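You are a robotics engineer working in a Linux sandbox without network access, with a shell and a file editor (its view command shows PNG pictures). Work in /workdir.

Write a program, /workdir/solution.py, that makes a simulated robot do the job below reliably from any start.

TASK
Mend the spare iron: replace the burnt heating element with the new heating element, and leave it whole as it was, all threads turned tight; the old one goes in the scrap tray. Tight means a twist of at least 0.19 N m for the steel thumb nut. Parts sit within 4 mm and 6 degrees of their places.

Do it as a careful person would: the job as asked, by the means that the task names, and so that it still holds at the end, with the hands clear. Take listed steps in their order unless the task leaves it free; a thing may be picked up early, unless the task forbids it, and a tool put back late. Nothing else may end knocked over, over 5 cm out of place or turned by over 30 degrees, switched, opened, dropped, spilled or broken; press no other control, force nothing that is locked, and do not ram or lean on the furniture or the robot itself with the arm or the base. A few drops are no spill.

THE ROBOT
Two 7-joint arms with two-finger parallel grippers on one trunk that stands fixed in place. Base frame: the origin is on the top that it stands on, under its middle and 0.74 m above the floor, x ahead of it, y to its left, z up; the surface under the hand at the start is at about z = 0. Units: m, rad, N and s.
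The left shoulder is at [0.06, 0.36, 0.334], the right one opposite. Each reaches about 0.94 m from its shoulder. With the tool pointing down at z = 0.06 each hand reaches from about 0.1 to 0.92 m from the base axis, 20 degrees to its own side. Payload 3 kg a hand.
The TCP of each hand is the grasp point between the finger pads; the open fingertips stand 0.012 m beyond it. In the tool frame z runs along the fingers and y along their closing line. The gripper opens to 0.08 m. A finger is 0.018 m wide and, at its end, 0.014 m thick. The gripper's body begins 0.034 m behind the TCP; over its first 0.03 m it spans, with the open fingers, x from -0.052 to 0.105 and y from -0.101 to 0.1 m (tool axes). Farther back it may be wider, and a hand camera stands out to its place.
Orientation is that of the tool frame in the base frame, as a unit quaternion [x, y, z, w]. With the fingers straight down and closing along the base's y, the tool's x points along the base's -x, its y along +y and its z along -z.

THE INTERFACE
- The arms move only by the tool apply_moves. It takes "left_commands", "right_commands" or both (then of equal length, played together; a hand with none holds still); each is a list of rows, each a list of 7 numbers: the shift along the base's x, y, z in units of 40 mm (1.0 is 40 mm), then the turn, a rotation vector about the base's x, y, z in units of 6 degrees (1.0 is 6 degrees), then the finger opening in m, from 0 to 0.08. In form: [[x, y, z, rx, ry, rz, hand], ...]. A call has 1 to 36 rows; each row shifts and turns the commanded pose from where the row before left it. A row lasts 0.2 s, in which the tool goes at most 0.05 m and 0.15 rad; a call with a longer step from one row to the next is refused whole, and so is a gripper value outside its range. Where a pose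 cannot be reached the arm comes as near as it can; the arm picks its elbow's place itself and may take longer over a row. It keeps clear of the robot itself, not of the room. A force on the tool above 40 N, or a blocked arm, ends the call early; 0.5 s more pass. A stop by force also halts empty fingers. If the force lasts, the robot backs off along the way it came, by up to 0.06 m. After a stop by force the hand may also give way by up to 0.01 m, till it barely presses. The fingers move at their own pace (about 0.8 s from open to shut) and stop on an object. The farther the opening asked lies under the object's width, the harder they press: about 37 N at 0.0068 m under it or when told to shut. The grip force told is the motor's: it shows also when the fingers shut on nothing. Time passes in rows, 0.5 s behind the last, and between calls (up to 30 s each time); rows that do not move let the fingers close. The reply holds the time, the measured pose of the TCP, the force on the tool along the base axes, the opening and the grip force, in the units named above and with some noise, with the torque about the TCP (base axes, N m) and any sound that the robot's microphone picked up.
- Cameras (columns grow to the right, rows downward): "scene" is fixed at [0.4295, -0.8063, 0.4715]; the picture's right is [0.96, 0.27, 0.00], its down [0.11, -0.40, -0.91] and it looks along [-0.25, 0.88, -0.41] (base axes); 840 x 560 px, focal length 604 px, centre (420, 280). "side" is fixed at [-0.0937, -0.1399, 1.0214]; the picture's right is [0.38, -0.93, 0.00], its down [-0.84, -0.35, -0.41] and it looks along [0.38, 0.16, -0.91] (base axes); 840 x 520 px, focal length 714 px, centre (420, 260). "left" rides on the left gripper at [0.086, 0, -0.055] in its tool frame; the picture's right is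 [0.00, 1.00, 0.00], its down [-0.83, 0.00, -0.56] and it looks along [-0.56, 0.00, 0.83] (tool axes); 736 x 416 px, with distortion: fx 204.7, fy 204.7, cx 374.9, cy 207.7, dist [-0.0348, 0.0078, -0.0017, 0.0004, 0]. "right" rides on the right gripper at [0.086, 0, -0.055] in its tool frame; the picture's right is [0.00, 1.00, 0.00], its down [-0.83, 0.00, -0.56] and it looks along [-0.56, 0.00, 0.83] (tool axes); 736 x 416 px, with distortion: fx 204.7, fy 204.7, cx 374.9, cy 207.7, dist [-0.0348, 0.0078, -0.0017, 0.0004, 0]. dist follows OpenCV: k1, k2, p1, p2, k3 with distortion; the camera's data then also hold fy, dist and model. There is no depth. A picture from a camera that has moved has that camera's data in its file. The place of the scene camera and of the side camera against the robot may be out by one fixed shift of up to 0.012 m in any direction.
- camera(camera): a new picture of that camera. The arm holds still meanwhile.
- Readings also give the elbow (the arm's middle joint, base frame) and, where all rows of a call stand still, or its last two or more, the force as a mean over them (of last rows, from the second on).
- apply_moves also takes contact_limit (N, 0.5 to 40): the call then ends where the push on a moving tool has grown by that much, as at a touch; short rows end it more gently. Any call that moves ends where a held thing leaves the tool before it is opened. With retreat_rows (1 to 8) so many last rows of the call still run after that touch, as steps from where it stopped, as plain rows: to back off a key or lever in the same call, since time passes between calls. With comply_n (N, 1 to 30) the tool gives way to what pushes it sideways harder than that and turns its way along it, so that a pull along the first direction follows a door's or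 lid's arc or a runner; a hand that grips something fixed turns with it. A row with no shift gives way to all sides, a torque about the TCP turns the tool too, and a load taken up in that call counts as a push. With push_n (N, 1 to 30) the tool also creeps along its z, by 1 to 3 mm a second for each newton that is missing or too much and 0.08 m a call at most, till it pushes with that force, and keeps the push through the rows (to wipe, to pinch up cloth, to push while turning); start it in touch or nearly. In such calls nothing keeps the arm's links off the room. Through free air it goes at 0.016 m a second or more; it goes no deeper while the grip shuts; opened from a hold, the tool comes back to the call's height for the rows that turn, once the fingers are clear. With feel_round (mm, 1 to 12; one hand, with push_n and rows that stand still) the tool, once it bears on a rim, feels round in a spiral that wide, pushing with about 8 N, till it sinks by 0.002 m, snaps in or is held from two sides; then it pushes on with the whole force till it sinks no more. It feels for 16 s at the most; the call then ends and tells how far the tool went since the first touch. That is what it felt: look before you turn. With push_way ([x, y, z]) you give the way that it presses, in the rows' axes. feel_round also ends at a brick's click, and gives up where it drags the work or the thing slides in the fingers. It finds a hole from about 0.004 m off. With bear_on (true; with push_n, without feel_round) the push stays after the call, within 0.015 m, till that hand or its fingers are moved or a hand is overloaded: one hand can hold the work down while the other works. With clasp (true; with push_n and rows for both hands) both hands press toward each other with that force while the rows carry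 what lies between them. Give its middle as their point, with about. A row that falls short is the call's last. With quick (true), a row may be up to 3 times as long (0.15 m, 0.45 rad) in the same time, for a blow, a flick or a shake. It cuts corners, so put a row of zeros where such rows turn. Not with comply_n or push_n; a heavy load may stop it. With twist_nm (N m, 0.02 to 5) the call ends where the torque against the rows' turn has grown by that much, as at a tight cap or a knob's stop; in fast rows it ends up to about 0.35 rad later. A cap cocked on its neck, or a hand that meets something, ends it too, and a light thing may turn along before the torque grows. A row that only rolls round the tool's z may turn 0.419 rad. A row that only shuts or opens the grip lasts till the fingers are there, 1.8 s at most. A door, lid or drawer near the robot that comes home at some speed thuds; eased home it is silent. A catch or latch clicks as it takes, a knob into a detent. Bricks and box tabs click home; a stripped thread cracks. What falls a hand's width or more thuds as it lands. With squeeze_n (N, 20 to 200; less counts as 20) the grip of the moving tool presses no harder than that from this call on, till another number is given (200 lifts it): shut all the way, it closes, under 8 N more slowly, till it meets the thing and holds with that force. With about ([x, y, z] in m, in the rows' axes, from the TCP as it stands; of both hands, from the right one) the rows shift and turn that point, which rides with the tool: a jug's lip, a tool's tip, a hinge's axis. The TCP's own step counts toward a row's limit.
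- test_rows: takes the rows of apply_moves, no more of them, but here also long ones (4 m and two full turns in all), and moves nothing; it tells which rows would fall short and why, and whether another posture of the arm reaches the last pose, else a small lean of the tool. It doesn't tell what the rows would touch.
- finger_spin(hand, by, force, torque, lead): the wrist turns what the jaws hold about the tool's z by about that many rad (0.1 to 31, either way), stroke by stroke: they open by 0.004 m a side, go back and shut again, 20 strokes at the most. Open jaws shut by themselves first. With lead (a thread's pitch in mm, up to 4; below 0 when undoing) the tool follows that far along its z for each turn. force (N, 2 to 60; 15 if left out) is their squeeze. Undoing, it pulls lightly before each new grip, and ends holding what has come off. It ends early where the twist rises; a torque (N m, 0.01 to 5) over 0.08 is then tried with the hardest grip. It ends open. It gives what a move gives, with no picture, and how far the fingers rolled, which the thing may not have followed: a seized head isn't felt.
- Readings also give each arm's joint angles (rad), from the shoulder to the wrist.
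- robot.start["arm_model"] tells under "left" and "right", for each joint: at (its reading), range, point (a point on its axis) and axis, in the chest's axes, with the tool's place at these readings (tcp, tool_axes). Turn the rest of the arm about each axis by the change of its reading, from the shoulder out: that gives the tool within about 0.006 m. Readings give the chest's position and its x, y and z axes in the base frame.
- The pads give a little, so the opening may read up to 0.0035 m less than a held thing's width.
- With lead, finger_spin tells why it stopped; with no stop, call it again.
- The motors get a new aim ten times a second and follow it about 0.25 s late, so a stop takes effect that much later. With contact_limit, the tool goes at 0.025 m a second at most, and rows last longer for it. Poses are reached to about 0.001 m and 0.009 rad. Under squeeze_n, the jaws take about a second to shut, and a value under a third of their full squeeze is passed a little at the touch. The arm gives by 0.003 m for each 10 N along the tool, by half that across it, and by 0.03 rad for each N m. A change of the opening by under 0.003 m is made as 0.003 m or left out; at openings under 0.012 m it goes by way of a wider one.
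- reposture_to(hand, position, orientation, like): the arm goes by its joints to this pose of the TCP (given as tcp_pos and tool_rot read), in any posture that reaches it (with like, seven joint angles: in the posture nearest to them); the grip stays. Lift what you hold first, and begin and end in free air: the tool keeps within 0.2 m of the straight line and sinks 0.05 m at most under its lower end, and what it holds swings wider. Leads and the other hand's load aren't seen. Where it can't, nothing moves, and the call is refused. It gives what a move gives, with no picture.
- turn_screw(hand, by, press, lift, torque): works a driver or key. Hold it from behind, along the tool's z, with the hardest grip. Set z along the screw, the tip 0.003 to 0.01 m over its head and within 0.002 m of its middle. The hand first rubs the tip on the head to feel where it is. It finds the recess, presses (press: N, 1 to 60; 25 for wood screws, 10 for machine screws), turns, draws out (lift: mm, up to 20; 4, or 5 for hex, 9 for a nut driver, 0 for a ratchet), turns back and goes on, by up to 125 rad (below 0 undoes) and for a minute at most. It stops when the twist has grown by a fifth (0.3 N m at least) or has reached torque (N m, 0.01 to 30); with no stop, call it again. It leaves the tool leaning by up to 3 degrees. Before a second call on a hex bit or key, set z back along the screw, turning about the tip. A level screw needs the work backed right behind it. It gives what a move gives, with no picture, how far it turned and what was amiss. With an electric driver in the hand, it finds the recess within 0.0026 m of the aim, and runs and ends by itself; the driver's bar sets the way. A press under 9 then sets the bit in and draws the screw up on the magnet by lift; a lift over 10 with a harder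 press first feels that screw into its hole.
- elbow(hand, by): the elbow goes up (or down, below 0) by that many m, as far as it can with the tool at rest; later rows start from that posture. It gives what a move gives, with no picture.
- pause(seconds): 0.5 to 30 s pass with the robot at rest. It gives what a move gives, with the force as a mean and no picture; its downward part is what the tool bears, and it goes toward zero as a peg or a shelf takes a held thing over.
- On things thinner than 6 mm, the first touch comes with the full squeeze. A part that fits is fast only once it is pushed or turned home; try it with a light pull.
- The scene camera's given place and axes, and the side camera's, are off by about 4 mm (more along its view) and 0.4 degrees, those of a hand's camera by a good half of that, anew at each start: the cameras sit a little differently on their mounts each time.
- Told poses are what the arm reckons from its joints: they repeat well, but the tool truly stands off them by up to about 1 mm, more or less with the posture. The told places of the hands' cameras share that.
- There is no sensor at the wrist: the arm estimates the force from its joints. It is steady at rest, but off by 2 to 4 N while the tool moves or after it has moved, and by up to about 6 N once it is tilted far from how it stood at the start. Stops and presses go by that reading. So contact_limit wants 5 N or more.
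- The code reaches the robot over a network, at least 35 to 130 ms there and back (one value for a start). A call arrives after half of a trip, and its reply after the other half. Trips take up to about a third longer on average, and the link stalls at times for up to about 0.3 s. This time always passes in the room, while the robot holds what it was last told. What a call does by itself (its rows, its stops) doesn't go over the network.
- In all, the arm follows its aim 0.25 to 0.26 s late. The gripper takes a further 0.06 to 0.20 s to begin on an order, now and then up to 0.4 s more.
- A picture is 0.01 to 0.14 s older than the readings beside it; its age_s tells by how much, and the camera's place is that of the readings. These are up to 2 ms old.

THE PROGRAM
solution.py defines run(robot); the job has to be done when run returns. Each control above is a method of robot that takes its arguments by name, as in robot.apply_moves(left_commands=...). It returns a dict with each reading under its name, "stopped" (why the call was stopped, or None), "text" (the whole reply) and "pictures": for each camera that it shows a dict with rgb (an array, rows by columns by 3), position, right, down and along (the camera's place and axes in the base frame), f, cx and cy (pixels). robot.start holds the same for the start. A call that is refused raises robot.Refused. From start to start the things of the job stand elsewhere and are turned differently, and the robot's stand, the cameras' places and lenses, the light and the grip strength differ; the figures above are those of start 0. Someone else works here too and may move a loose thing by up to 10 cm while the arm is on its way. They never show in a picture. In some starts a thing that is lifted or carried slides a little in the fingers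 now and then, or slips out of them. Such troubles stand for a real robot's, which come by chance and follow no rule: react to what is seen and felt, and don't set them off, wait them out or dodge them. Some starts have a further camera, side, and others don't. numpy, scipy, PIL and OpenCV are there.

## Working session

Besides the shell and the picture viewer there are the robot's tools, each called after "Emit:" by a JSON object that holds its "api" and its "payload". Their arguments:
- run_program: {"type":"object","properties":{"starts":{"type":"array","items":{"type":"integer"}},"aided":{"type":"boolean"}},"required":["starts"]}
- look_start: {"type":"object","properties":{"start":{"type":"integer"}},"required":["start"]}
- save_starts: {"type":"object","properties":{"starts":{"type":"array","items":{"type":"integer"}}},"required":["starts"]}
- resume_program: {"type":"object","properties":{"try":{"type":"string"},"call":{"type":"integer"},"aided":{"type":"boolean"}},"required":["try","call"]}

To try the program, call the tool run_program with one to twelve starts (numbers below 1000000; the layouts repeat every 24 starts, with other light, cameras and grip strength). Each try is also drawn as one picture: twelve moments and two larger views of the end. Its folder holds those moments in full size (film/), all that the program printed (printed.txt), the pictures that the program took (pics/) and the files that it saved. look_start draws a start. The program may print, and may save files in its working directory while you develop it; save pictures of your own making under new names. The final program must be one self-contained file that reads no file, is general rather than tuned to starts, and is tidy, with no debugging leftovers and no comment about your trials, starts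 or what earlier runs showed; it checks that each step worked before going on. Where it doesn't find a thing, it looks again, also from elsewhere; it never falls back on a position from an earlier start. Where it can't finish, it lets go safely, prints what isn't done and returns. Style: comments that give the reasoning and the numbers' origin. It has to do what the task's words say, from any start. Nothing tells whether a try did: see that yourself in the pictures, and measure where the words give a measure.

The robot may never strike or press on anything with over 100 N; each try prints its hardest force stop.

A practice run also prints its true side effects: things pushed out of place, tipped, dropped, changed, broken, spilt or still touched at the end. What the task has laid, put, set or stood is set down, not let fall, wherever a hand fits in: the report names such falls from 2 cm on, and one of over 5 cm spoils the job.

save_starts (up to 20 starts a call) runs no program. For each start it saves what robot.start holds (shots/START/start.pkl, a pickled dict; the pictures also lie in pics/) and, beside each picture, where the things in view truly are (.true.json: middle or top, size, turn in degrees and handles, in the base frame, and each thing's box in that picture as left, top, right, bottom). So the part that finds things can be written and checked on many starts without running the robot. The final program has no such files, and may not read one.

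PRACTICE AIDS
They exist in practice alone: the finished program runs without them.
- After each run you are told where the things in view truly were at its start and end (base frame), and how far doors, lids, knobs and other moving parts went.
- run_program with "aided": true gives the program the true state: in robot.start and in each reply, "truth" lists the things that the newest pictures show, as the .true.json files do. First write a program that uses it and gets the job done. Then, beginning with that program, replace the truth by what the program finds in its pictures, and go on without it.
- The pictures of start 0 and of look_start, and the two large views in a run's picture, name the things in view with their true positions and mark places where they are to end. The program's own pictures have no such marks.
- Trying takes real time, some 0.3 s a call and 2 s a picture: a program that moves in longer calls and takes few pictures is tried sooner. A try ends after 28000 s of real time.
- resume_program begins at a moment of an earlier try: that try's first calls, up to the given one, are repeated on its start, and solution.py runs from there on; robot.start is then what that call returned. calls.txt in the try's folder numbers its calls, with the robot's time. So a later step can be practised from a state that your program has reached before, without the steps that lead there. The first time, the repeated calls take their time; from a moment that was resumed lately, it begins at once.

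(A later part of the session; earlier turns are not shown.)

Emit:
{"api": "run_program", "payload": {"starts": [112,113,114,115,116,117,118,119,120,121,122,127]}}

```text
start 112: the program ran to its end; ended at 2065 s after 657 calls; force stops 0; side effects: none; picture: runs/033_start112/film.png
truly, at the start (base frame, m): heating element middle [0.32, -0.266, 0.019], turned -163.0 degrees; iron cover middle [0.335, -0.047, 0.044], turned -90.0 degrees; iron handle middle [0.335, -0.041, 0.089], turned -90.0 degrees; steel thumb nut middle [0.335, 0.008, 0.134], turned -90.0 degrees; steel thumb nut middle [0.335, -0.09, 0.134], turned -90.0 degrees; scrap top [0.401, 0.241, 0.004], turned -77.0 degrees; spare iron leaflet middle [0.616, -0.045, 0.133], turned -94.0 degrees; scrap tray middle [0.401, 0.241, 0.015], turned -77.0 degrees; spare part board middle [0.411, -0.305, 0.004], turned -84.0 degrees; spare iron sole middle [0.335, -0.05, 0.074], turned -90.0 degrees; repair mat middle [0.335, -0.05, 0.008], turned -90.0 degrees
truly, at the end (base frame, m): heating element middle [0.334, -0.036, 0.029], turned -89.0 degrees; iron cover middle [0.334, -0.045, 0.044], turned -89.0 degrees; iron handle middle [0.333, -0.039, 0.089], turned -89.0 degrees; steel thumb nut middle [0.333, 0.01, 0.134], turned 154.0 degrees; steel thumb nut middle [0.335, -0.088, 0.134], turned 23.0 degrees; burnt heating element middle [0.404, 0.227, 0.015], turned -78.0 degrees; scrap top [0.401, 0.241, 0.004], turned -77.0 degrees; olive t-shirt middle [0.472, -0.546, 0.049], its own corners (two of the hem, then the upper outer ends) [[0.49, -0.625, 0.006], [0.461, -0.53, 0.005], [0.581, -0.617, 0.017], [0.416, -0.61, 0.005]], the middle of its top edge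 [0.51, -0.463, 0.011], 11% lying open; pressing cloth middle [0.267, -0.563, 0.023], its own corners [[0.22, -0.641, 0.026], [0.32, -0.636, 0.01], [0.313, -0.489, 0.03], [0.179, -0.504, 0.029]], 31% lying open; tee tub middle [0.49, -0.545, 0.04], turned -90.0 degrees; cloth dish middle [0.27, -0.57, 0.013], turned -90.0 degrees; spare part board middle [0.411, -0.305, 0.004], turned -84.0 degrees
truly, parts that move: door lever turns from 0 (shut) to 40 (open) degrees: -0 at the start, -0 to -0 on the way, -0 at the end

start 113: the program ran to its end; ended at 2157 s after 719 calls; force stops 0; side effects: none; picture: runs/033_start113/film.png
truly, at the start (base frame, m): heating element middle [0.337, -0.26, 0.019], turned -164.0 degrees; iron cover middle [0.285, -0.047, 0.044], turned -90.0 degrees; iron handle middle [0.285, -0.041, 0.089], turned -90.0 degrees; steel thumb nut middle [0.285, 0.008, 0.134], turned -90.0 degrees; steel thumb nut middle [0.285, -0.09, 0.134], turned -90.0 degrees; scrap top [0.355, 0.269, 0.004], turned -88.0 degrees; spare iron leaflet middle [0.562, -0.026, 0.133], turned -92.0 degrees; scrap tray middle [0.355, 0.269, 0.015], turned -88.0 degrees; spare iron sole middle [0.285, -0.05, 0.074], turned -90.0 degrees; spare part board middle [0.362, -0.309, 0.004], turned -86.0 degrees; repair mat middle [0.285, -0.05, 0.008], turned -90.0 degrees; olive t-shirt middle [0.422, -0.546, 0.049], its own corners (two of the hem, then the upper outer ends) [[0.44, -0.625, 0.006], [0.411, -0.53, 0.005], [0.531, -0.617, 0.017], [0.366, -0.61, 0.005]], the middle of its top edge [0.46, -0.463, 0.011], 11% lying open
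truly, at the end (base frame, m): heating element middle [0.337, -0.26, 0.019], turned -164.0 degrees; iron cover middle [0.284, -0.045, 0.044], turned -90.0 degrees; iron handle middle [0.284, -0.039, 0.089], turned -90.0 degrees; steel thumb nut middle [0.36, 0.118, 0.009], turned 115.0 degrees; steel thumb nut middle [0.33, -0.04, 0.06], turned 79.0 degrees; scrap top [0.355, 0.269, 0.004], turned -88.0 degrees; spare iron sole middle [0.284, -0.048, 0.074], turned -90.0 degrees; olive t-shirt middle [0.422, -0.546, 0.049], its own corners (two of the hem, then the upper outer ends) [[0.44, -0.625, 0.006], [0.411, -0.53, 0.005], [0.531, -0.617, 0.017], [0.366, -0.61, 0.005]], the middle of its top edge [0.46, -0.463, 0.011], 11% lying open; repair mat middle [0.285, -0.05, 0.008], turned -90.0 degrees; tee tub middle [0.44, -0.545, 0.04], turned -90.0 degrees; pressing cloth middle [0.217, -0.563, 0.023], its own corners [[0.17, -0.641, 0.026], [0.27, -0.636, 0.01], [0.263, -0.489, 0.03], [0.129, -0.504, 0.029]], 31% lying open; cloth dish middle [0.22, -0.57, 0.013], turned -90.0 degrees; spare part board middle [0.362, -0.309, 0.004], turned -86.0 degrees; spare iron leaflet middle [0.562, -0.026, 0.133], turned -92.0 degrees; scrap tray middle [0.355, 0.269, 0.015], turned -88.0 degrees
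Stopped because the front nut can be taken by neither hand as it seems to lie, after too many mishaps. Not done: taking the iron apart; putting the burnt element in the scrap tray; fitting the new element, the cover and the handle; turning the nuts tight; checking the work; drawing the hand back.

start 114: the program ran to its end; ended at 2181 s after 716 calls; force stops 0; side effects: none; picture: runs/033_start114/film.png
truly, at the start (base frame, m): heating element middle [0.382, -0.284, 0.017], turned -180.0 degrees; iron cover middle [0.335, 0.003, 0.044], turned -90.0 degrees; iron handle middle [0.335, 0.009, 0.089], turned -90.0 degrees; steel thumb nut middle [0.335, 0.058, 0.134], turned -90.0 degrees; steel thumb nut middle [0.335, -0.04, 0.134], turned -90.0 degrees; scrap top [0.388, 0.322, 0.004], turned -95.0 degrees; spare iron leaflet middle [0.594, 0.073, 0.133], turned -90.0 degrees; scrap tray middle [0.388, 0.322, 0.015], turned -95.0 degrees; spare part board middle [0.476, -0.26, 0.004], turned -94.0 degrees; olive t-shirt middle [0.472, -0.496, 0.049], its own corners (two of the hem, then the upper outer ends) [[0.49, -0.575, 0.006], [0.461, -0.48, 0.005], [0.581, -0.567, 0.017], [0.416, -0.56, 0.005]], the middle of its top edge [0.51, -0.413, 0.011], 11% lying open
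truly, at the end (base frame, m): heating element middle [0.335, 0.016, 0.029], turned -89.0 degrees; iron cover middle [0.335, 0.007, 0.044], turned -89.0 degrees; iron handle middle [0.334, 0.014, 0.089], turned -88.0 degrees; steel thumb nut middle [0.333, 0.063, 0.134], turned 57.0 degrees; steel thumb nut middle [0.336, -0.035, 0.134], turned -97.0 degrees; burnt heating element middle [0.387, 0.309, 0.015], turned -95.0 degrees; scrap top [0.388, 0.322, 0.004], turned -95.0 degrees; olive t-shirt middle [0.472, -0.496, 0.049], its own corners (two of the hem, then the upper outer ends) [[0.49, -0.575, 0.006], [0.461, -0.48, 0.005], [0.581, -0.567, 0.017], [0.416, -0.56, 0.005]], the middle of its top edge [0.51, -0.413, 0.011], 11% lying open; pressing cloth middle [0.267, -0.513, 0.023], its own corners [[0.22, -0.591, 0.026], [0.32, -0.586, 0.01], [0.313, -0.439, 0.03], [0.179, -0.454, 0.029]], 31% lying open; tee tub middle [0.49, -0.495, 0.04], turned -90.0 degrees; cloth dish middle [0.27, -0.52, 0.013], turned -90.0 degrees; scrap tray middle [0.388, 0.322, 0.015], turned -95.0 degrees; spare part board middle [0.476, -0.26, 0.004], turned -94.0 degrees
truly, parts that move: door lever turns from 0 (shut) to 40 (open) degrees: -0 at the start, -0 to -0 on the way, -0 at the end

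start 115: the program ran to its end; ended at 2106 s after 669 calls; force stops 0; side effects: none; picture: runs/033_start115/film.png
truly, at the start (base frame, m): heating element middle [0.335, -0.264, 0.019], turned 172.0 degrees; iron cover middle [0.235, -0.047, 0.044], turned -90.0 degrees; iron handle middle [0.235, -0.041, 0.089], turned -90.0 degrees; steel thumb nut middle [0.235, 0.008, 0.134], turned -90.0 degrees; steel thumb nut middle [0.235, -0.09, 0.134], turned -90.0 degrees; scrap top [0.274, 0.255, 0.004], turned -88.0 degrees; spare iron leaflet middle [0.535, -0.05, 0.133], turned -90.0 degrees; spare part board middle [0.317, -0.311, 0.004], turned -87.0 degrees; scrap tray middle [0.274, 0.255, 0.015], turned -88.0 degrees; olive t-shirt middle [0.373, -0.546, 0.049], its own corners (two of the hem, then the upper outer ends) [[0.39, -0.625, 0.006], [0.361, -0.53, 0.005], [0.481, -0.617, 0.017], [0.317, -0.61, 0.005]], the middle of its top edge [0.41, -0.463, 0.011], 11% lying open; tee tub middle [0.39, -0.545, 0.04], turned -90.0 degrees; spare iron sole middle [0.235, -0.05, 0.074], turned -90.0 degrees
truly, at the end (base frame, m): heating element middle [0.234, -0.034, 0.029], turned -90.0 degrees; iron cover middle [0.233, -0.043, 0.044], turned -90.0 degrees; iron handle middle [0.233, -0.038, 0.089], turned -90.0 degrees; steel thumb nut middle [0.234, 0.011, 0.134], turned -73.0 degrees; steel thumb nut middle [0.234, -0.087, 0.134], turned 14.0 degrees; burnt heating element middle [0.286, 0.242, 0.015], turned -89.0 degrees; scrap top [0.274, 0.255, 0.004], turned -88.0 degrees; olive t-shirt middle [0.373, -0.546, 0.049], its own corners (two of the hem, then the upper outer ends) [[0.39, -0.625, 0.006], [0.361, -0.53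, 0.005], [0.481, -0.617, 0.017], [0.317, -0.61, 0.005]], the middle of its top edge [0.41, -0.463, 0.011], 11% lying open; tee tub middle [0.39, -0.545, 0.04], turned -90.0 degrees; pressing cloth middle [0.168, -0.563, 0.023], its own corners [[0.121, -0.641, 0.026], [0.22, -0.636, 0.01], [0.213, -0.489, 0.03], [0.079, -0.504, 0.029]], 31% lying open; cloth dish middle [0.17, -0.57, 0.013], turned -90.0 degrees; spare part board middle [0.317, -0.311, 0.004], turned -87.0 degrees; scrap tray middle [0.274, 0.255, 0.015], turned -88.0 degrees

start 116: the program ran to its end; ended at 2149 s after 686 calls; force stops 0; side effects: none; picture: runs/033_start116/film.png
truly, at the start (base frame, m): heating element middle [0.274, -0.383, 0.017], turned 155.0 degrees; iron cover middle [0.285, -0.097, 0.044], turned -90.0 degrees; iron handle middle [0.285, -0.091, 0.089], turned -90.0 degrees; steel thumb nut middle [0.285, -0.042, 0.134], turned -90.0 degrees; steel thumb nut middle [0.285, -0.14, 0.134], turned -90.0 degrees; scrap top [0.368, 0.173, 0.004], turned -94.0 degrees; spare iron leaflet middle [0.573, -0.125, 0.133], turned -87.0 degrees; scrap tray middle [0.368, 0.173, 0.015], turned -94.0 degrees; olive t-shirt middle [0.423, -0.596, 0.049], its own corners (two of the hem, then the upper outer ends) [[0.44, -0.675, 0.006], [0.411, -0.58, 0.005], [0.531, -0.667, 0.017], [0.367, -0.66, 0.005]], the middle of its top edge [0.46, -0.513, 0.011], 11% lying open; spare part board middle [0.365, -0.36, 0.004], turned -90.0 degrees; spare iron sole middle [0.285, -0.1, 0.074], turned -90.0 degrees; tee tub middle [0.44, -0.595, 0.04], turned -90.0 degrees; repair mat middle [0.285, -0.1, 0.008], turned -90.0 degrees
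truly, at the end (base frame, m): heating element middle [0.284, -0.09, 0.029], turned -90.0 degrees; iron cover middle [0.283, -0.099, 0.044], turned -90.0 degrees; iron handle middle [0.284, -0.094, 0.089], turned -90.0 degrees; steel thumb nut middle [0.284, -0.044, 0.134], turned -86.0 degrees; steel thumb nut middle [0.284, -0.142, 0.134], turned 25.0 degrees; burnt heating element middle [0.367, 0.159, 0.015], turned -94.0 degrees; scrap top [0.368, 0.173, 0.004], turned -94.0 degrees; olive t-shirt middle [0.423, -0.596, 0.049], its own corners (two of the hem, then the upper outer ends) [[0.44, -0.675, 0.006], [0.411, -0.58, 0.005], [0.531, -0.667, 0.017], [0.367, -0.66, 0.005]], the middle of its top edge [0.46, -0.513, 0.011], 11% lying open; tee tub middle [0.44, -0.595, 0.04], turned -90.0 degrees; pressing cloth middle [0.218, -0.613, 0.023], its own corners [[0.171, -0.691, 0.026], [0.27, -0.686, 0.01], [0.263, -0.538, 0.03], [0.129, -0.554, 0.029]], 31% lying open; cloth dish middle [0.22, -0.62, 0.013], turned -90.0 degrees; spare part board middle [0.365, -0.36, 0.004], turned -90.0 degrees

start 117: the program ran to its end; ended at 2246 s after 728 calls; force stops 0; side effects: none; picture: runs/033_start117/film.png
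truly, at the start (base frame, m): heating element middle [0.238, -0.253, 0.019], turned -178.0 degrees; iron cover middle [0.235, -0.047, 0.044], turned -90.0 degrees; iron handle middle [0.235, -0.041, 0.089], turned -90.0 degrees; steel thumb nut middle [0.235, 0.008, 0.134], turned -90.0 degrees; steel thumb nut middle [0.235, -0.09, 0.134], turned -90.0 degrees; scrap top [0.273, 0.218, 0.004], turned -82.0 degrees; spare iron leaflet middle [0.51, -0.066, 0.133], turned -86.0 degrees; spare part board middle [0.32, -0.3, 0.004], turned -86.0 degrees; olive t-shirt middle [0.373, -0.546, 0.049], its own corners (two of the hem, then the upper outer ends) [[0.39, -0.625, 0.006], [0.361, -0.53, 0.005], [0.481, -0.617, 0.017], [0.317, -0.61, 0.005]], the middle of its top edge [0.41, -0.463, 0.011], 11% lying open; spare iron sole middle [0.235, -0.05, 0.074], turned -90.0 degrees; repair mat middle [0.235, -0.05, 0.008], turned -90.0 degrees; tee tub middle [0.39, -0.545, 0.04], turned -90.0 degrees; scrap tray middle [0.273, 0.218, 0.015], turned -82.0 degrees
truly, at the end (base frame, m): heating element middle [0.234, -0.035, 0.029], turned -89.0 degrees; iron cover middle [0.234, -0.045, 0.044], turned -90.0 degrees; iron handle middle [0.233, -0.039, 0.089], turned -90.0 degrees; steel thumb nut middle [0.234, 0.01, 0.134], turned -34.0 degrees; steel thumb nut middle [0.234, -0.088, 0.134], turned 93.0 degrees; burnt heating element middle [0.287, 0.207, 0.015], turned -82.0 degrees; scrap top [0.273, 0.218, 0.004], turned -82.0 degrees; olive t-shirt middle [0.373, -0.546, 0.049], its own corners (two of the hem, then the upper outer ends) [[0.39, -0.625, 0.006], [0.361, -0.53, 0.005], [0.481, -0.617, 0.017], [0.317, -0.61, 0.005]], the middle of its top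 edge [0.41, -0.463, 0.011], 11% lying open; tee tub middle [0.39, -0.545, 0.04], turned -90.0 degrees; pressing cloth middle [0.168, -0.563, 0.023], its own corners [[0.121, -0.641, 0.026], [0.22, -0.636, 0.01], [0.213, -0.489, 0.03], [0.079, -0.504, 0.029]], 31% lying open; cloth dish middle [0.17, -0.57, 0.013], turned -90.0 degrees; spare part board middle [0.32, -0.3, 0.004], turned -86.0 degrees
truly, parts that move: door lever turns from 0 (shut) to 40 (open) degrees: -0 at the start, -0 to -0 on the way, -0 at the end

start 118: the program ran to its end; ended at 2138 s after 656 calls; force stops 0; side effects: none; picture: runs/033_start118/film.png
truly, at the start (base frame, m): heating element middle [0.357, -0.408, 0.019], turned 156.0 degrees; iron cover middle [0.285, -0.097, 0.044], turned -90.0 degrees; iron handle middle [0.285, -0.091, 0.089], turned -90.0 degrees; steel thumb nut middle [0.285, -0.042, 0.134], turned -90.0 degrees; steel thumb nut middle [0.285, -0.14, 0.134], turned -90.0 degrees; scrap top [0.347, 0.203, 0.004], turned -84.0 degrees; spare iron leaflet middle [0.573, -0.166, 0.133], turned -87.0 degrees; spare part board middle [0.36, -0.365, 0.004], turned -82.0 degrees; scrap tray middle [0.347, 0.203, 0.015], turned -84.0 degrees; spare iron sole middle [0.285, -0.1, 0.074], turned -90.0 degrees; repair mat middle [0.285, -0.1, 0.008], turned -90.0 degrees
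truly, at the end (base frame, m): heating element middle [0.284, -0.088, 0.029], turned -91.0 degrees; iron cover middle [0.283, -0.099, 0.044], turned -91.0 degrees; iron handle middle [0.283, -0.092, 0.089], turned -91.0 degrees; steel thumb nut middle [0.284, -0.043, 0.134], turned -158.0 degrees; steel thumb nut middle [0.282, -0.141, 0.134], turned 64.0 degrees; burnt heating element middle [0.349, 0.189, 0.015], turned -84.0 degrees; scrap top [0.347, 0.203, 0.004], turned -84.0 degrees; olive t-shirt middle [0.422, -0.596, 0.049], its own corners (two of the hem, then the upper outer ends) [[0.44, -0.675, 0.006], [0.411, -0.58, 0.005], [0.531, -0.667, 0.017], [0.366, -0.66, 0.005]], the middle of its top edge [0.46, -0.513, 0.011], 11% lying open; tee tub middle [0.44, -0.595, 0.04], turned -90.0 degrees; pressing cloth middle [0.217, -0.613, 0.023], its own corners [[0.17, -0.691, 0.026], [0.27, -0.686, 0.01], [0.263, -0.539, 0.03], [0.129, -0.554, 0.029]], 31% lying open; cloth dish middle [0.22, -0.62, 0.013], turned -90.0 degrees; spare part board middle [0.36, -0.365, 0.004], turned -82.0 degrees
truly, parts that move: door lever turns from 0 (shut) to 40 (open) degrees: -0 at the start, -0 to -0 on the way, -0 at the end

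start 119: the program ran to its end; ended at 3108 s after 1034 calls; force stops 0; side effects: none; picture: runs/033_start119/film.png
truly, at the start (base frame, m): heating element middle [0.272, -0.323, 0.019], turned -165.0 degrees; iron cover middle [0.285, -0.097, 0.044], turned -90.0 degrees; iron handle middle [0.285, -0.091, 0.089], turned -90.0 degrees; steel thumb nut middle [0.285, -0.042, 0.134], turned -90.0 degrees; steel thumb nut middle [0.285, -0.14, 0.134], turned -90.0 degrees; scrap top [0.342, 0.197, 0.004], turned -101.0 degrees; spare part board middle [0.326, -0.367, 0.004], turned -97.0 degrees; spare iron leaflet middle [0.558, -0.096, 0.133], turned -93.0 degrees; olive t-shirt middle [0.422, -0.596, 0.049], its own corners (two of the hem, then the upper outer ends) [[0.44, -0.675, 0.006], [0.411, -0.58, 0.005], [0.531, -0.667, 0.017], [0.366, -0.66, 0.005]], the middle of its top edge [0.46, -0.513, 0.011], 11% lying open; scrap tray middle [0.342, 0.197, 0.015], turned -101.0 degrees; tee tub middle [0.44, -0.595, 0.04], turned -90.0 degrees
truly, at the end (base frame, m): heating element middle [0.284, -0.089, 0.029], turned -90.0 degrees; iron cover middle [0.283, -0.097, 0.044], turned -90.0 degrees; iron handle middle [0.284, -0.091, 0.089], turned -90.0 degrees; steel thumb nut middle [0.284, -0.042, 0.134], turned -170.0 degrees; steel thumb nut middle [0.284, -0.14, 0.134], turned 130.0 degrees; burnt heating element middle [0.319, 0.184, 0.015], turned -109.0 degrees; scrap top [0.318, 0.198, 0.004], turned -111.0 degrees; olive t-shirt middle [0.422, -0.596, 0.049], its own corners (two of the hem, then the upper outer ends) [[0.44, -0.675, 0.006], [0.411, -0.58, 0.005], [0.531, -0.667, 0.017], [0.366, -0.66, 0.005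]], the middle of its top edge [0.46, -0.513, 0.011], 11% lying open; tee tub middle [0.44, -0.595, 0.04], turned -90.0 degrees; pressing cloth middle [0.217, -0.613, 0.023], its own corners [[0.17, -0.691, 0.026], [0.27, -0.686, 0.01], [0.263, -0.539, 0.03], [0.129, -0.554, 0.029]], 31% lying open; cloth dish middle [0.22, -0.62, 0.013], turned -90.0 degrees; spare part board middle [0.326, -0.367, 0.004], turned -97.0 degrees

start 120: the program ran to its end; ended at 2082 s after 661 calls; force stops 0; side effects: none; picture: runs/033_start120/film.png
truly, at the start (base frame, m): heating element middle [0.257, -0.294, 0.019], turned 140.0 degrees; iron cover middle [0.235, -0.047, 0.044], turned -90.0 degrees; iron handle middle [0.235, -0.041, 0.089], turned -90.0 degrees; steel thumb nut middle [0.235, 0.008, 0.134], turned -90.0 degrees; steel thumb nut middle [0.235, -0.09, 0.134], turned -90.0 degrees; scrap top [0.274, 0.247, 0.004], turned -108.0 degrees; spare iron leaflet middle [0.516, -0.062, 0.133], turned -89.0 degrees; spare part board middle [0.291, -0.321, 0.004], turned -92.0 degrees; scrap tray middle [0.274, 0.247, 0.015], turned -108.0 degrees; spare iron sole middle [0.235, -0.05, 0.074], turned -90.0 degrees; repair mat middle [0.235, -0.05, 0.008], turned -90.0 degrees
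truly, at the end (base frame, m): heating element middle [0.235, -0.034, 0.029], turned -91.0 degrees; iron cover middle [0.234, -0.044, 0.044], turned -91.0 degrees; iron handle middle [0.233, -0.038, 0.089], turned -91.0 degrees; steel thumb nut middle [0.234, 0.012, 0.134], turned -115.0 degrees; steel thumb nut middle [0.233, -0.086, 0.134], turned -90.0 degrees; burnt heating element middle [0.27, 0.234, 0.015], turned -108.0 degrees; scrap top [0.274, 0.247, 0.004], turned -108.0 degrees; olive t-shirt middle [0.373, -0.546, 0.049], its own corners (two of the hem, then the upper outer ends) [[0.39, -0.625, 0.006], [0.361, -0.53, 0.005], [0.481, -0.617, 0.017], [0.317, -0.61, 0.005]], the middle of its top edge [0.41, -0.463, 0.011], 11% lying open; tee tub middle [0.39, -0.545, 0.04], turned -90.0 degrees; pressing cloth middle [0.168, -0.563, 0.023], its own corners [[0.121, -0.641, 0.026], [0.22, -0.636, 0.01], [0.213, -0.489, 0.03], [0.079, -0.504, 0.029]], 31% lying open; cloth dish middle [0.17, -0.57, 0.013], turned -90.0 degrees; spare part board middle [0.291, -0.321, 0.004], turned -92.0 degrees; door lever middle [0.672, 0.762, 0.281], turned to -0.0 degrees (shut 0.0, open 40.0)
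truly, parts that move: door lever turns from 0 (shut) to 40 (open) degrees: -0 at the start, -0 to -0 on the way, -0 at the end

start 121: the program ran to its end; ended at 2093 s after 608 calls; force stops 0; side effects: none; picture: runs/033_start121/film.png
truly, at the start (base frame, m): heating element middle [0.334, -0.34, 0.019], turned -74.0 degrees; iron cover middle [0.235, -0.097, 0.044], turned -90.0 degrees; iron handle middle [0.235, -0.091, 0.089], turned -90.0 degrees; steel thumb nut middle [0.235, -0.042, 0.134], turned -90.0 degrees; steel thumb nut middle [0.235, -0.14, 0.134], turned -90.0 degrees; scrap top [0.246, 0.166, 0.004], turned -86.0 degrees; spare iron leaflet middle [0.527, -0.103, 0.133], turned -90.0 degrees; spare part board middle [0.302, -0.354, 0.004], turned -87.0 degrees; olive t-shirt middle [0.373, -0.596, 0.049], its own corners (two of the hem, then the upper outer ends) [[0.39, -0.675, 0.006], [0.361, -0.58, 0.005], [0.481, -0.667, 0.017], [0.317, -0.66, 0.005]], the middle of its top edge [0.41, -0.513, 0.011], 11% lying open; tee tub middle [0.39, -0.595, 0.04], turned -90.0 degrees; spare iron sole middle [0.235, -0.1, 0.074], turned -90.0 degrees; repair mat middle [0.235, -0.1, 0.008], turned -90.0 degrees
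truly, at the end (base frame, m): heating element middle [0.233, -0.088, 0.029], turned -90.0 degrees; iron cover middle [0.233, -0.097, 0.044], turned -91.0 degrees; iron handle middle [0.233, -0.091, 0.089], turned -90.0 degrees; steel thumb nut middle [0.233, -0.041, 0.134], turned 92.0 degrees; steel thumb nut middle [0.232, -0.139, 0.134], turned 128.0 degrees; burnt heating element middle [0.264, 0.146, 0.015], turned -87.0 degrees; scrap top [0.246, 0.166, 0.004], turned -86.0 degrees; olive t-shirt middle [0.373, -0.596, 0.049], its own corners (two of the hem, then the upper outer ends) [[0.39, -0.675, 0.006], [0.361, -0.58, 0.005], [0.481, -0.667, 0.017], [0.317, -0.66, 0.005]], the middle of its top edge [0.41, -0.513, 0.011], 11% lying open; tee tub middle [0.39, -0.595, 0.04], turned -90.0 degrees; pressing cloth middle [0.168, -0.613, 0.023], its own corners [[0.121, -0.691, 0.026], [0.22, -0.686, 0.01], [0.213, -0.539, 0.03], [0.079, -0.554, 0.029]], 31% lying open; cloth dish middle [0.17, -0.62, 0.013], turned -90.0 degrees; spare part board middle [0.302, -0.354, 0.004], turned -87.0 degrees; door lever middle [0.672, 0.712, 0.281], turned to -0.0 degrees (shut 0.0, open 40.0)
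truly, parts that move: door lever turns from 0 (shut) to 40 (open) degrees: -0 at the start, -0 to -0 on the way, -0 at the end

start 122: the program ran to its end; ended at 2334 s after 694 calls; force stops 0; side effects: none; picture: runs/033_start122/film.png
truly, at the start (base frame, m): heating element middle [0.346, -0.301, 0.019], turned 67.0 degrees; iron cover middle [0.285, -0.047, 0.044], turned -90.0 degrees; iron handle middle [0.285, -0.041, 0.089], turned -90.0 degrees; steel thumb nut middle [0.285, 0.008, 0.134], turned -90.0 degrees; steel thumb nut middle [0.285, -0.09, 0.134], turned -90.0 degrees; scrap top [0.343, 0.261, 0.004], turned -111.0 degrees; spare iron leaflet middle [0.585, -0.05, 0.133], turned -90.0 degrees; scrap tray middle [0.343, 0.261, 0.015], turned -111.0 degrees; spare iron sole middle [0.285, -0.05, 0.074], turned -90.0 degrees; repair mat middle [0.285, -0.05, 0.008], turned -90.0 degrees; spare part board middle [0.322, -0.309, 0.004], turned -98.0 degrees; olive t-shirt middle [0.422, -0.546, 0.049], its own corners (two of the hem, then the upper outer ends) [[0.44, -0.625, 0.006], [0.411, -0.53, 0.005], [0.531, -0.617, 0.017], [0.366, -0.61, 0.005]], the middle of its top edge [0.46, -0.463, 0.011], 11% lying open
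truly, at the end (base frame, m): heating element middle [0.284, -0.036, 0.029], turned -89.0 degrees; iron cover middle [0.283, -0.045, 0.044], turned -89.0 degrees; iron handle middle [0.284, -0.039, 0.089], turned -89.0 degrees; steel thumb nut middle [0.283, 0.01, 0.134], turned 79.0 degrees; steel thumb nut middle [0.284, -0.088, 0.134], turned 127.0 degrees; burnt heating element middle [0.339, 0.248, 0.015], turned -111.0 degrees; scrap top [0.343, 0.261, 0.004], turned -111.0 degrees; olive t-shirt middle [0.422, -0.546, 0.049], its own corners (two of the hem, then the upper outer ends) [[0.44, -0.625, 0.006], [0.411, -0.53, 0.005], [0.531, -0.617, 0.017], [0.366, -0.61, 0.005]], the middle of its top edge [0.46, -0.463, 0.011], 11% lying open; tee tub middle [0.44, -0.545, 0.04], turned -90.0 degrees; pressing cloth middle [0.217, -0.563, 0.023], its own corners [[0.17, -0.641, 0.026], [0.27, -0.636, 0.01], [0.263, -0.489, 0.03], [0.129, -0.504, 0.029]], 31% lying open; cloth dish middle [0.22, -0.57, 0.013], turned -90.0 degrees; spare part board middle [0.322, -0.309, 0.004], turned -98.0 degrees
truly, parts that move: door lever turns from 0 (shut) to 40 (open) degrees: -0 at the start, -0 to -0 on the way, -0 at the end

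start 127: the program ran to its end; ended at 2263 s after 607 calls; force stops 0; side effects: none; picture: runs/033_start127/film.png
truly, at the start (base frame, m): heating element middle [0.226, -0.447, 0.019], turned -175.0 degrees; iron cover middle [0.235, -0.147, 0.044], turned -90.0 degrees; iron handle middle [0.235, -0.141, 0.089], turned -90.0 degrees; steel thumb nut middle [0.235, -0.092, 0.134], turned -90.0 degrees; steel thumb nut middle [0.235, -0.19, 0.134], turned -90.0 degrees; scrap top [0.347, 0.156, 0.004], turned -91.0 degrees; spare iron leaflet middle [0.505, -0.214, 0.133], turned -87.0 degrees; olive t-shirt middle [0.373, -0.646, 0.049], its own corners (two of the hem, then the upper outer ends) [[0.39, -0.725, 0.006], [0.361, -0.63, 0.005], [0.481, -0.717, 0.017], [0.317, -0.71, 0.005]], the middle of its top edge [0.41, -0.563, 0.011], 11% lying open; spare part board middle [0.253, -0.412, 0.004], turned -83.0 degrees; tee tub middle [0.39, -0.645, 0.04], turned -90.0 degrees; scrap tray middle [0.347, 0.156, 0.015], turned -91.0 degrees
truly, at the end (base frame, m): heating element middle [0.233, -0.135, 0.029], turned -89.0 degrees; iron cover middle [0.234, -0.143, 0.044], turned -89.0 degrees; iron handle middle [0.547, 0.246, 0.037], turned -85.0 degrees; steel thumb nut middle [0.237, 0.075, 0.009], turned -71.0 degrees; steel thumb nut middle [0.387, 0.33, 0.009], turned -54.0 degrees; burnt heating element middle [0.347, 0.143, 0.015], turned -91.0 degrees; scrap top [0.347, 0.156, 0.004], turned -91.0 degrees; olive t-shirt middle [0.373, -0.646, 0.049], its own corners (two of the hem, then the upper outer ends) [[0.39, -0.725, 0.006], [0.361, -0.63, 0.005], [0.481, -0.717, 0.017], [0.317, -0.71, 0.005]], the middle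 of its top edge [0.41, -0.563, 0.011], 11% lying open; tee tub middle [0.39, -0.645, 0.04], turned -90.0 degrees; scrap tray middle [0.347, 0.156, 0.015], turned -91.0 degrees; pressing cloth middle [0.168, -0.663, 0.023], its own corners [[0.121, -0.741, 0.026], [0.22, -0.736, 0.01], [0.213, -0.589, 0.03], [0.079, -0.604, 0.029]], 31% lying open; cloth dish middle [0.17, -0.67, 0.013], turned -90.0 degrees; spare part board middle [0.253, -0.412, 0.004], turned -82.0 degrees
truly, parts that move: door lever turns from 0 (shut) to 40 (open) degrees: -0 at the start, -0 to -0 on the way, -0 at the end
Stopped because the handle can be taken by neither hand as it seems to lie, after too many mishaps. Not done: fitting the new element, the cover and the handle; turning the nuts tight; checking the work; drawing the hand back.
```

```bash
cd /workdir
for s in 113 119 127; do mkdir -p dev/data/033_$s; cp -r runs/033_start$s/pics runs/033_start$s/film runs/033_start$s/film.png dev/data/033_$s/; done; ls runs/033_start113; ls runs/033_start113/pics | wc -l; sed -n '1,3p;150,156p' runs/033_start113/calls.txt | cut -c1-220; cat runs/033_start113/pics/016_left.json 2>/dev/null | cut -c1-500; ls runs/033_start113/pics | sed -n 9,14p
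```

```text
calls.txt
film
film.png
pics
printed.txt
solution.py
372
1 2.1 s apply_moves
2 4.6 s reposture_to
3 7.9 s reposture_to
150 666.4 s apply_moves
151 676.8 s finger_spin
152 680.9 s apply_moves
153 691.6 s finger_spin
154 695.7 s apply_moves
155 706.1 s finger_spin
156 706.2 s camera
009_left.json
009_left.png
012_left.json
012_left.png
017_left.json
017_left.png
```

View /workdir/runs/033_start113/film.png

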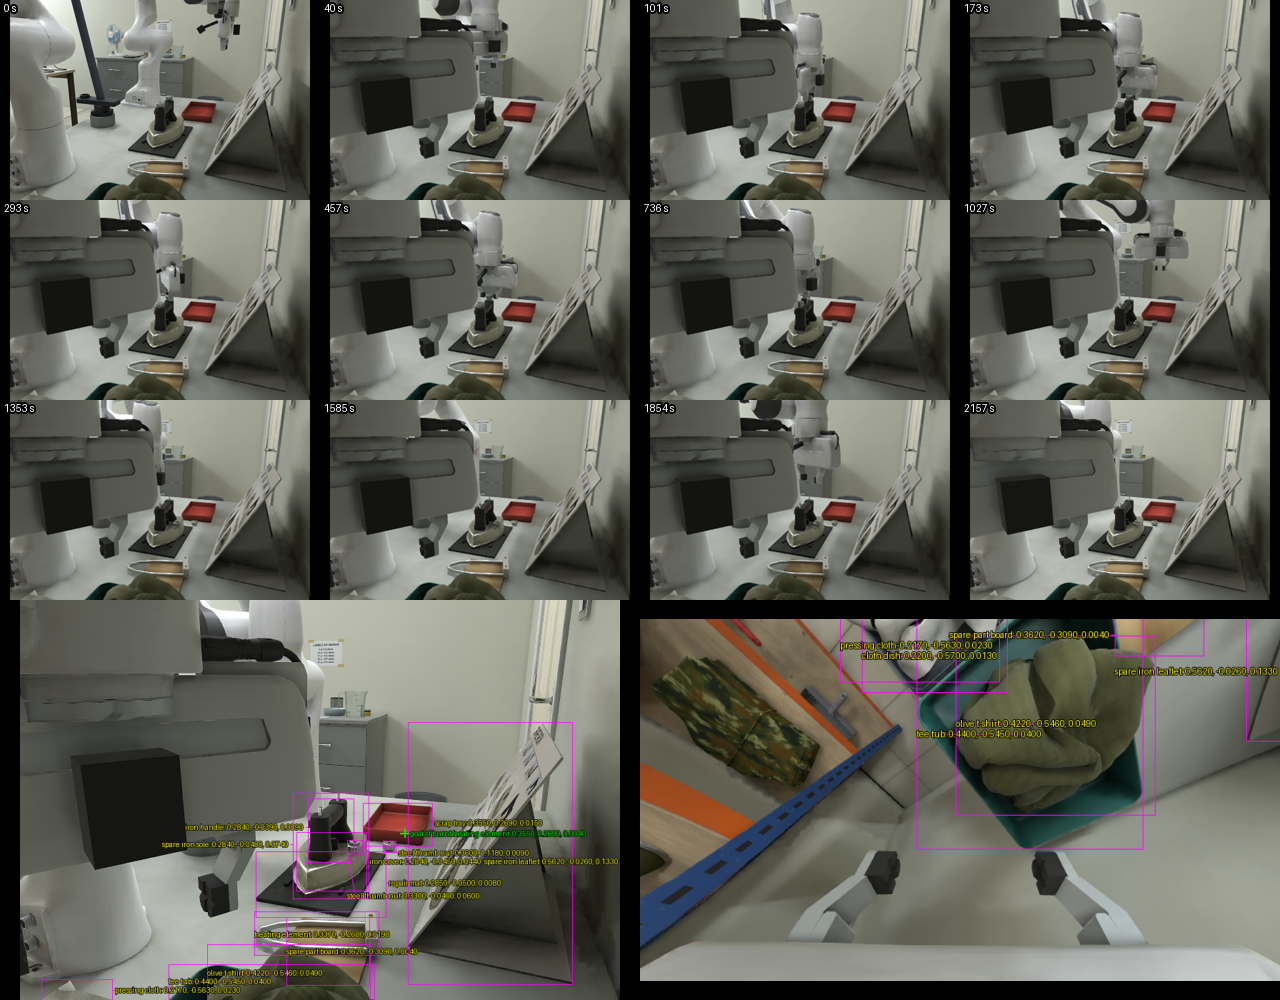

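```bash
cd /workdir; md5sum solution.py dev/final_033.py; wc -l src/*
```

```text
0b1fa5f64e8ebd77e423c3e1c726fdfa  solution.py
0b1fa5f64e8ebd77e423c3e1c726fdfa  dev/final_033.py
   92 src/a_base.py
  114 src/b_shape.py
  104 src/c_parts.py
  256 src/d_see.py
  285 src/e_arm.py
  213 src/f_bench.py
  703 src/g_job.py
 1767 total
```

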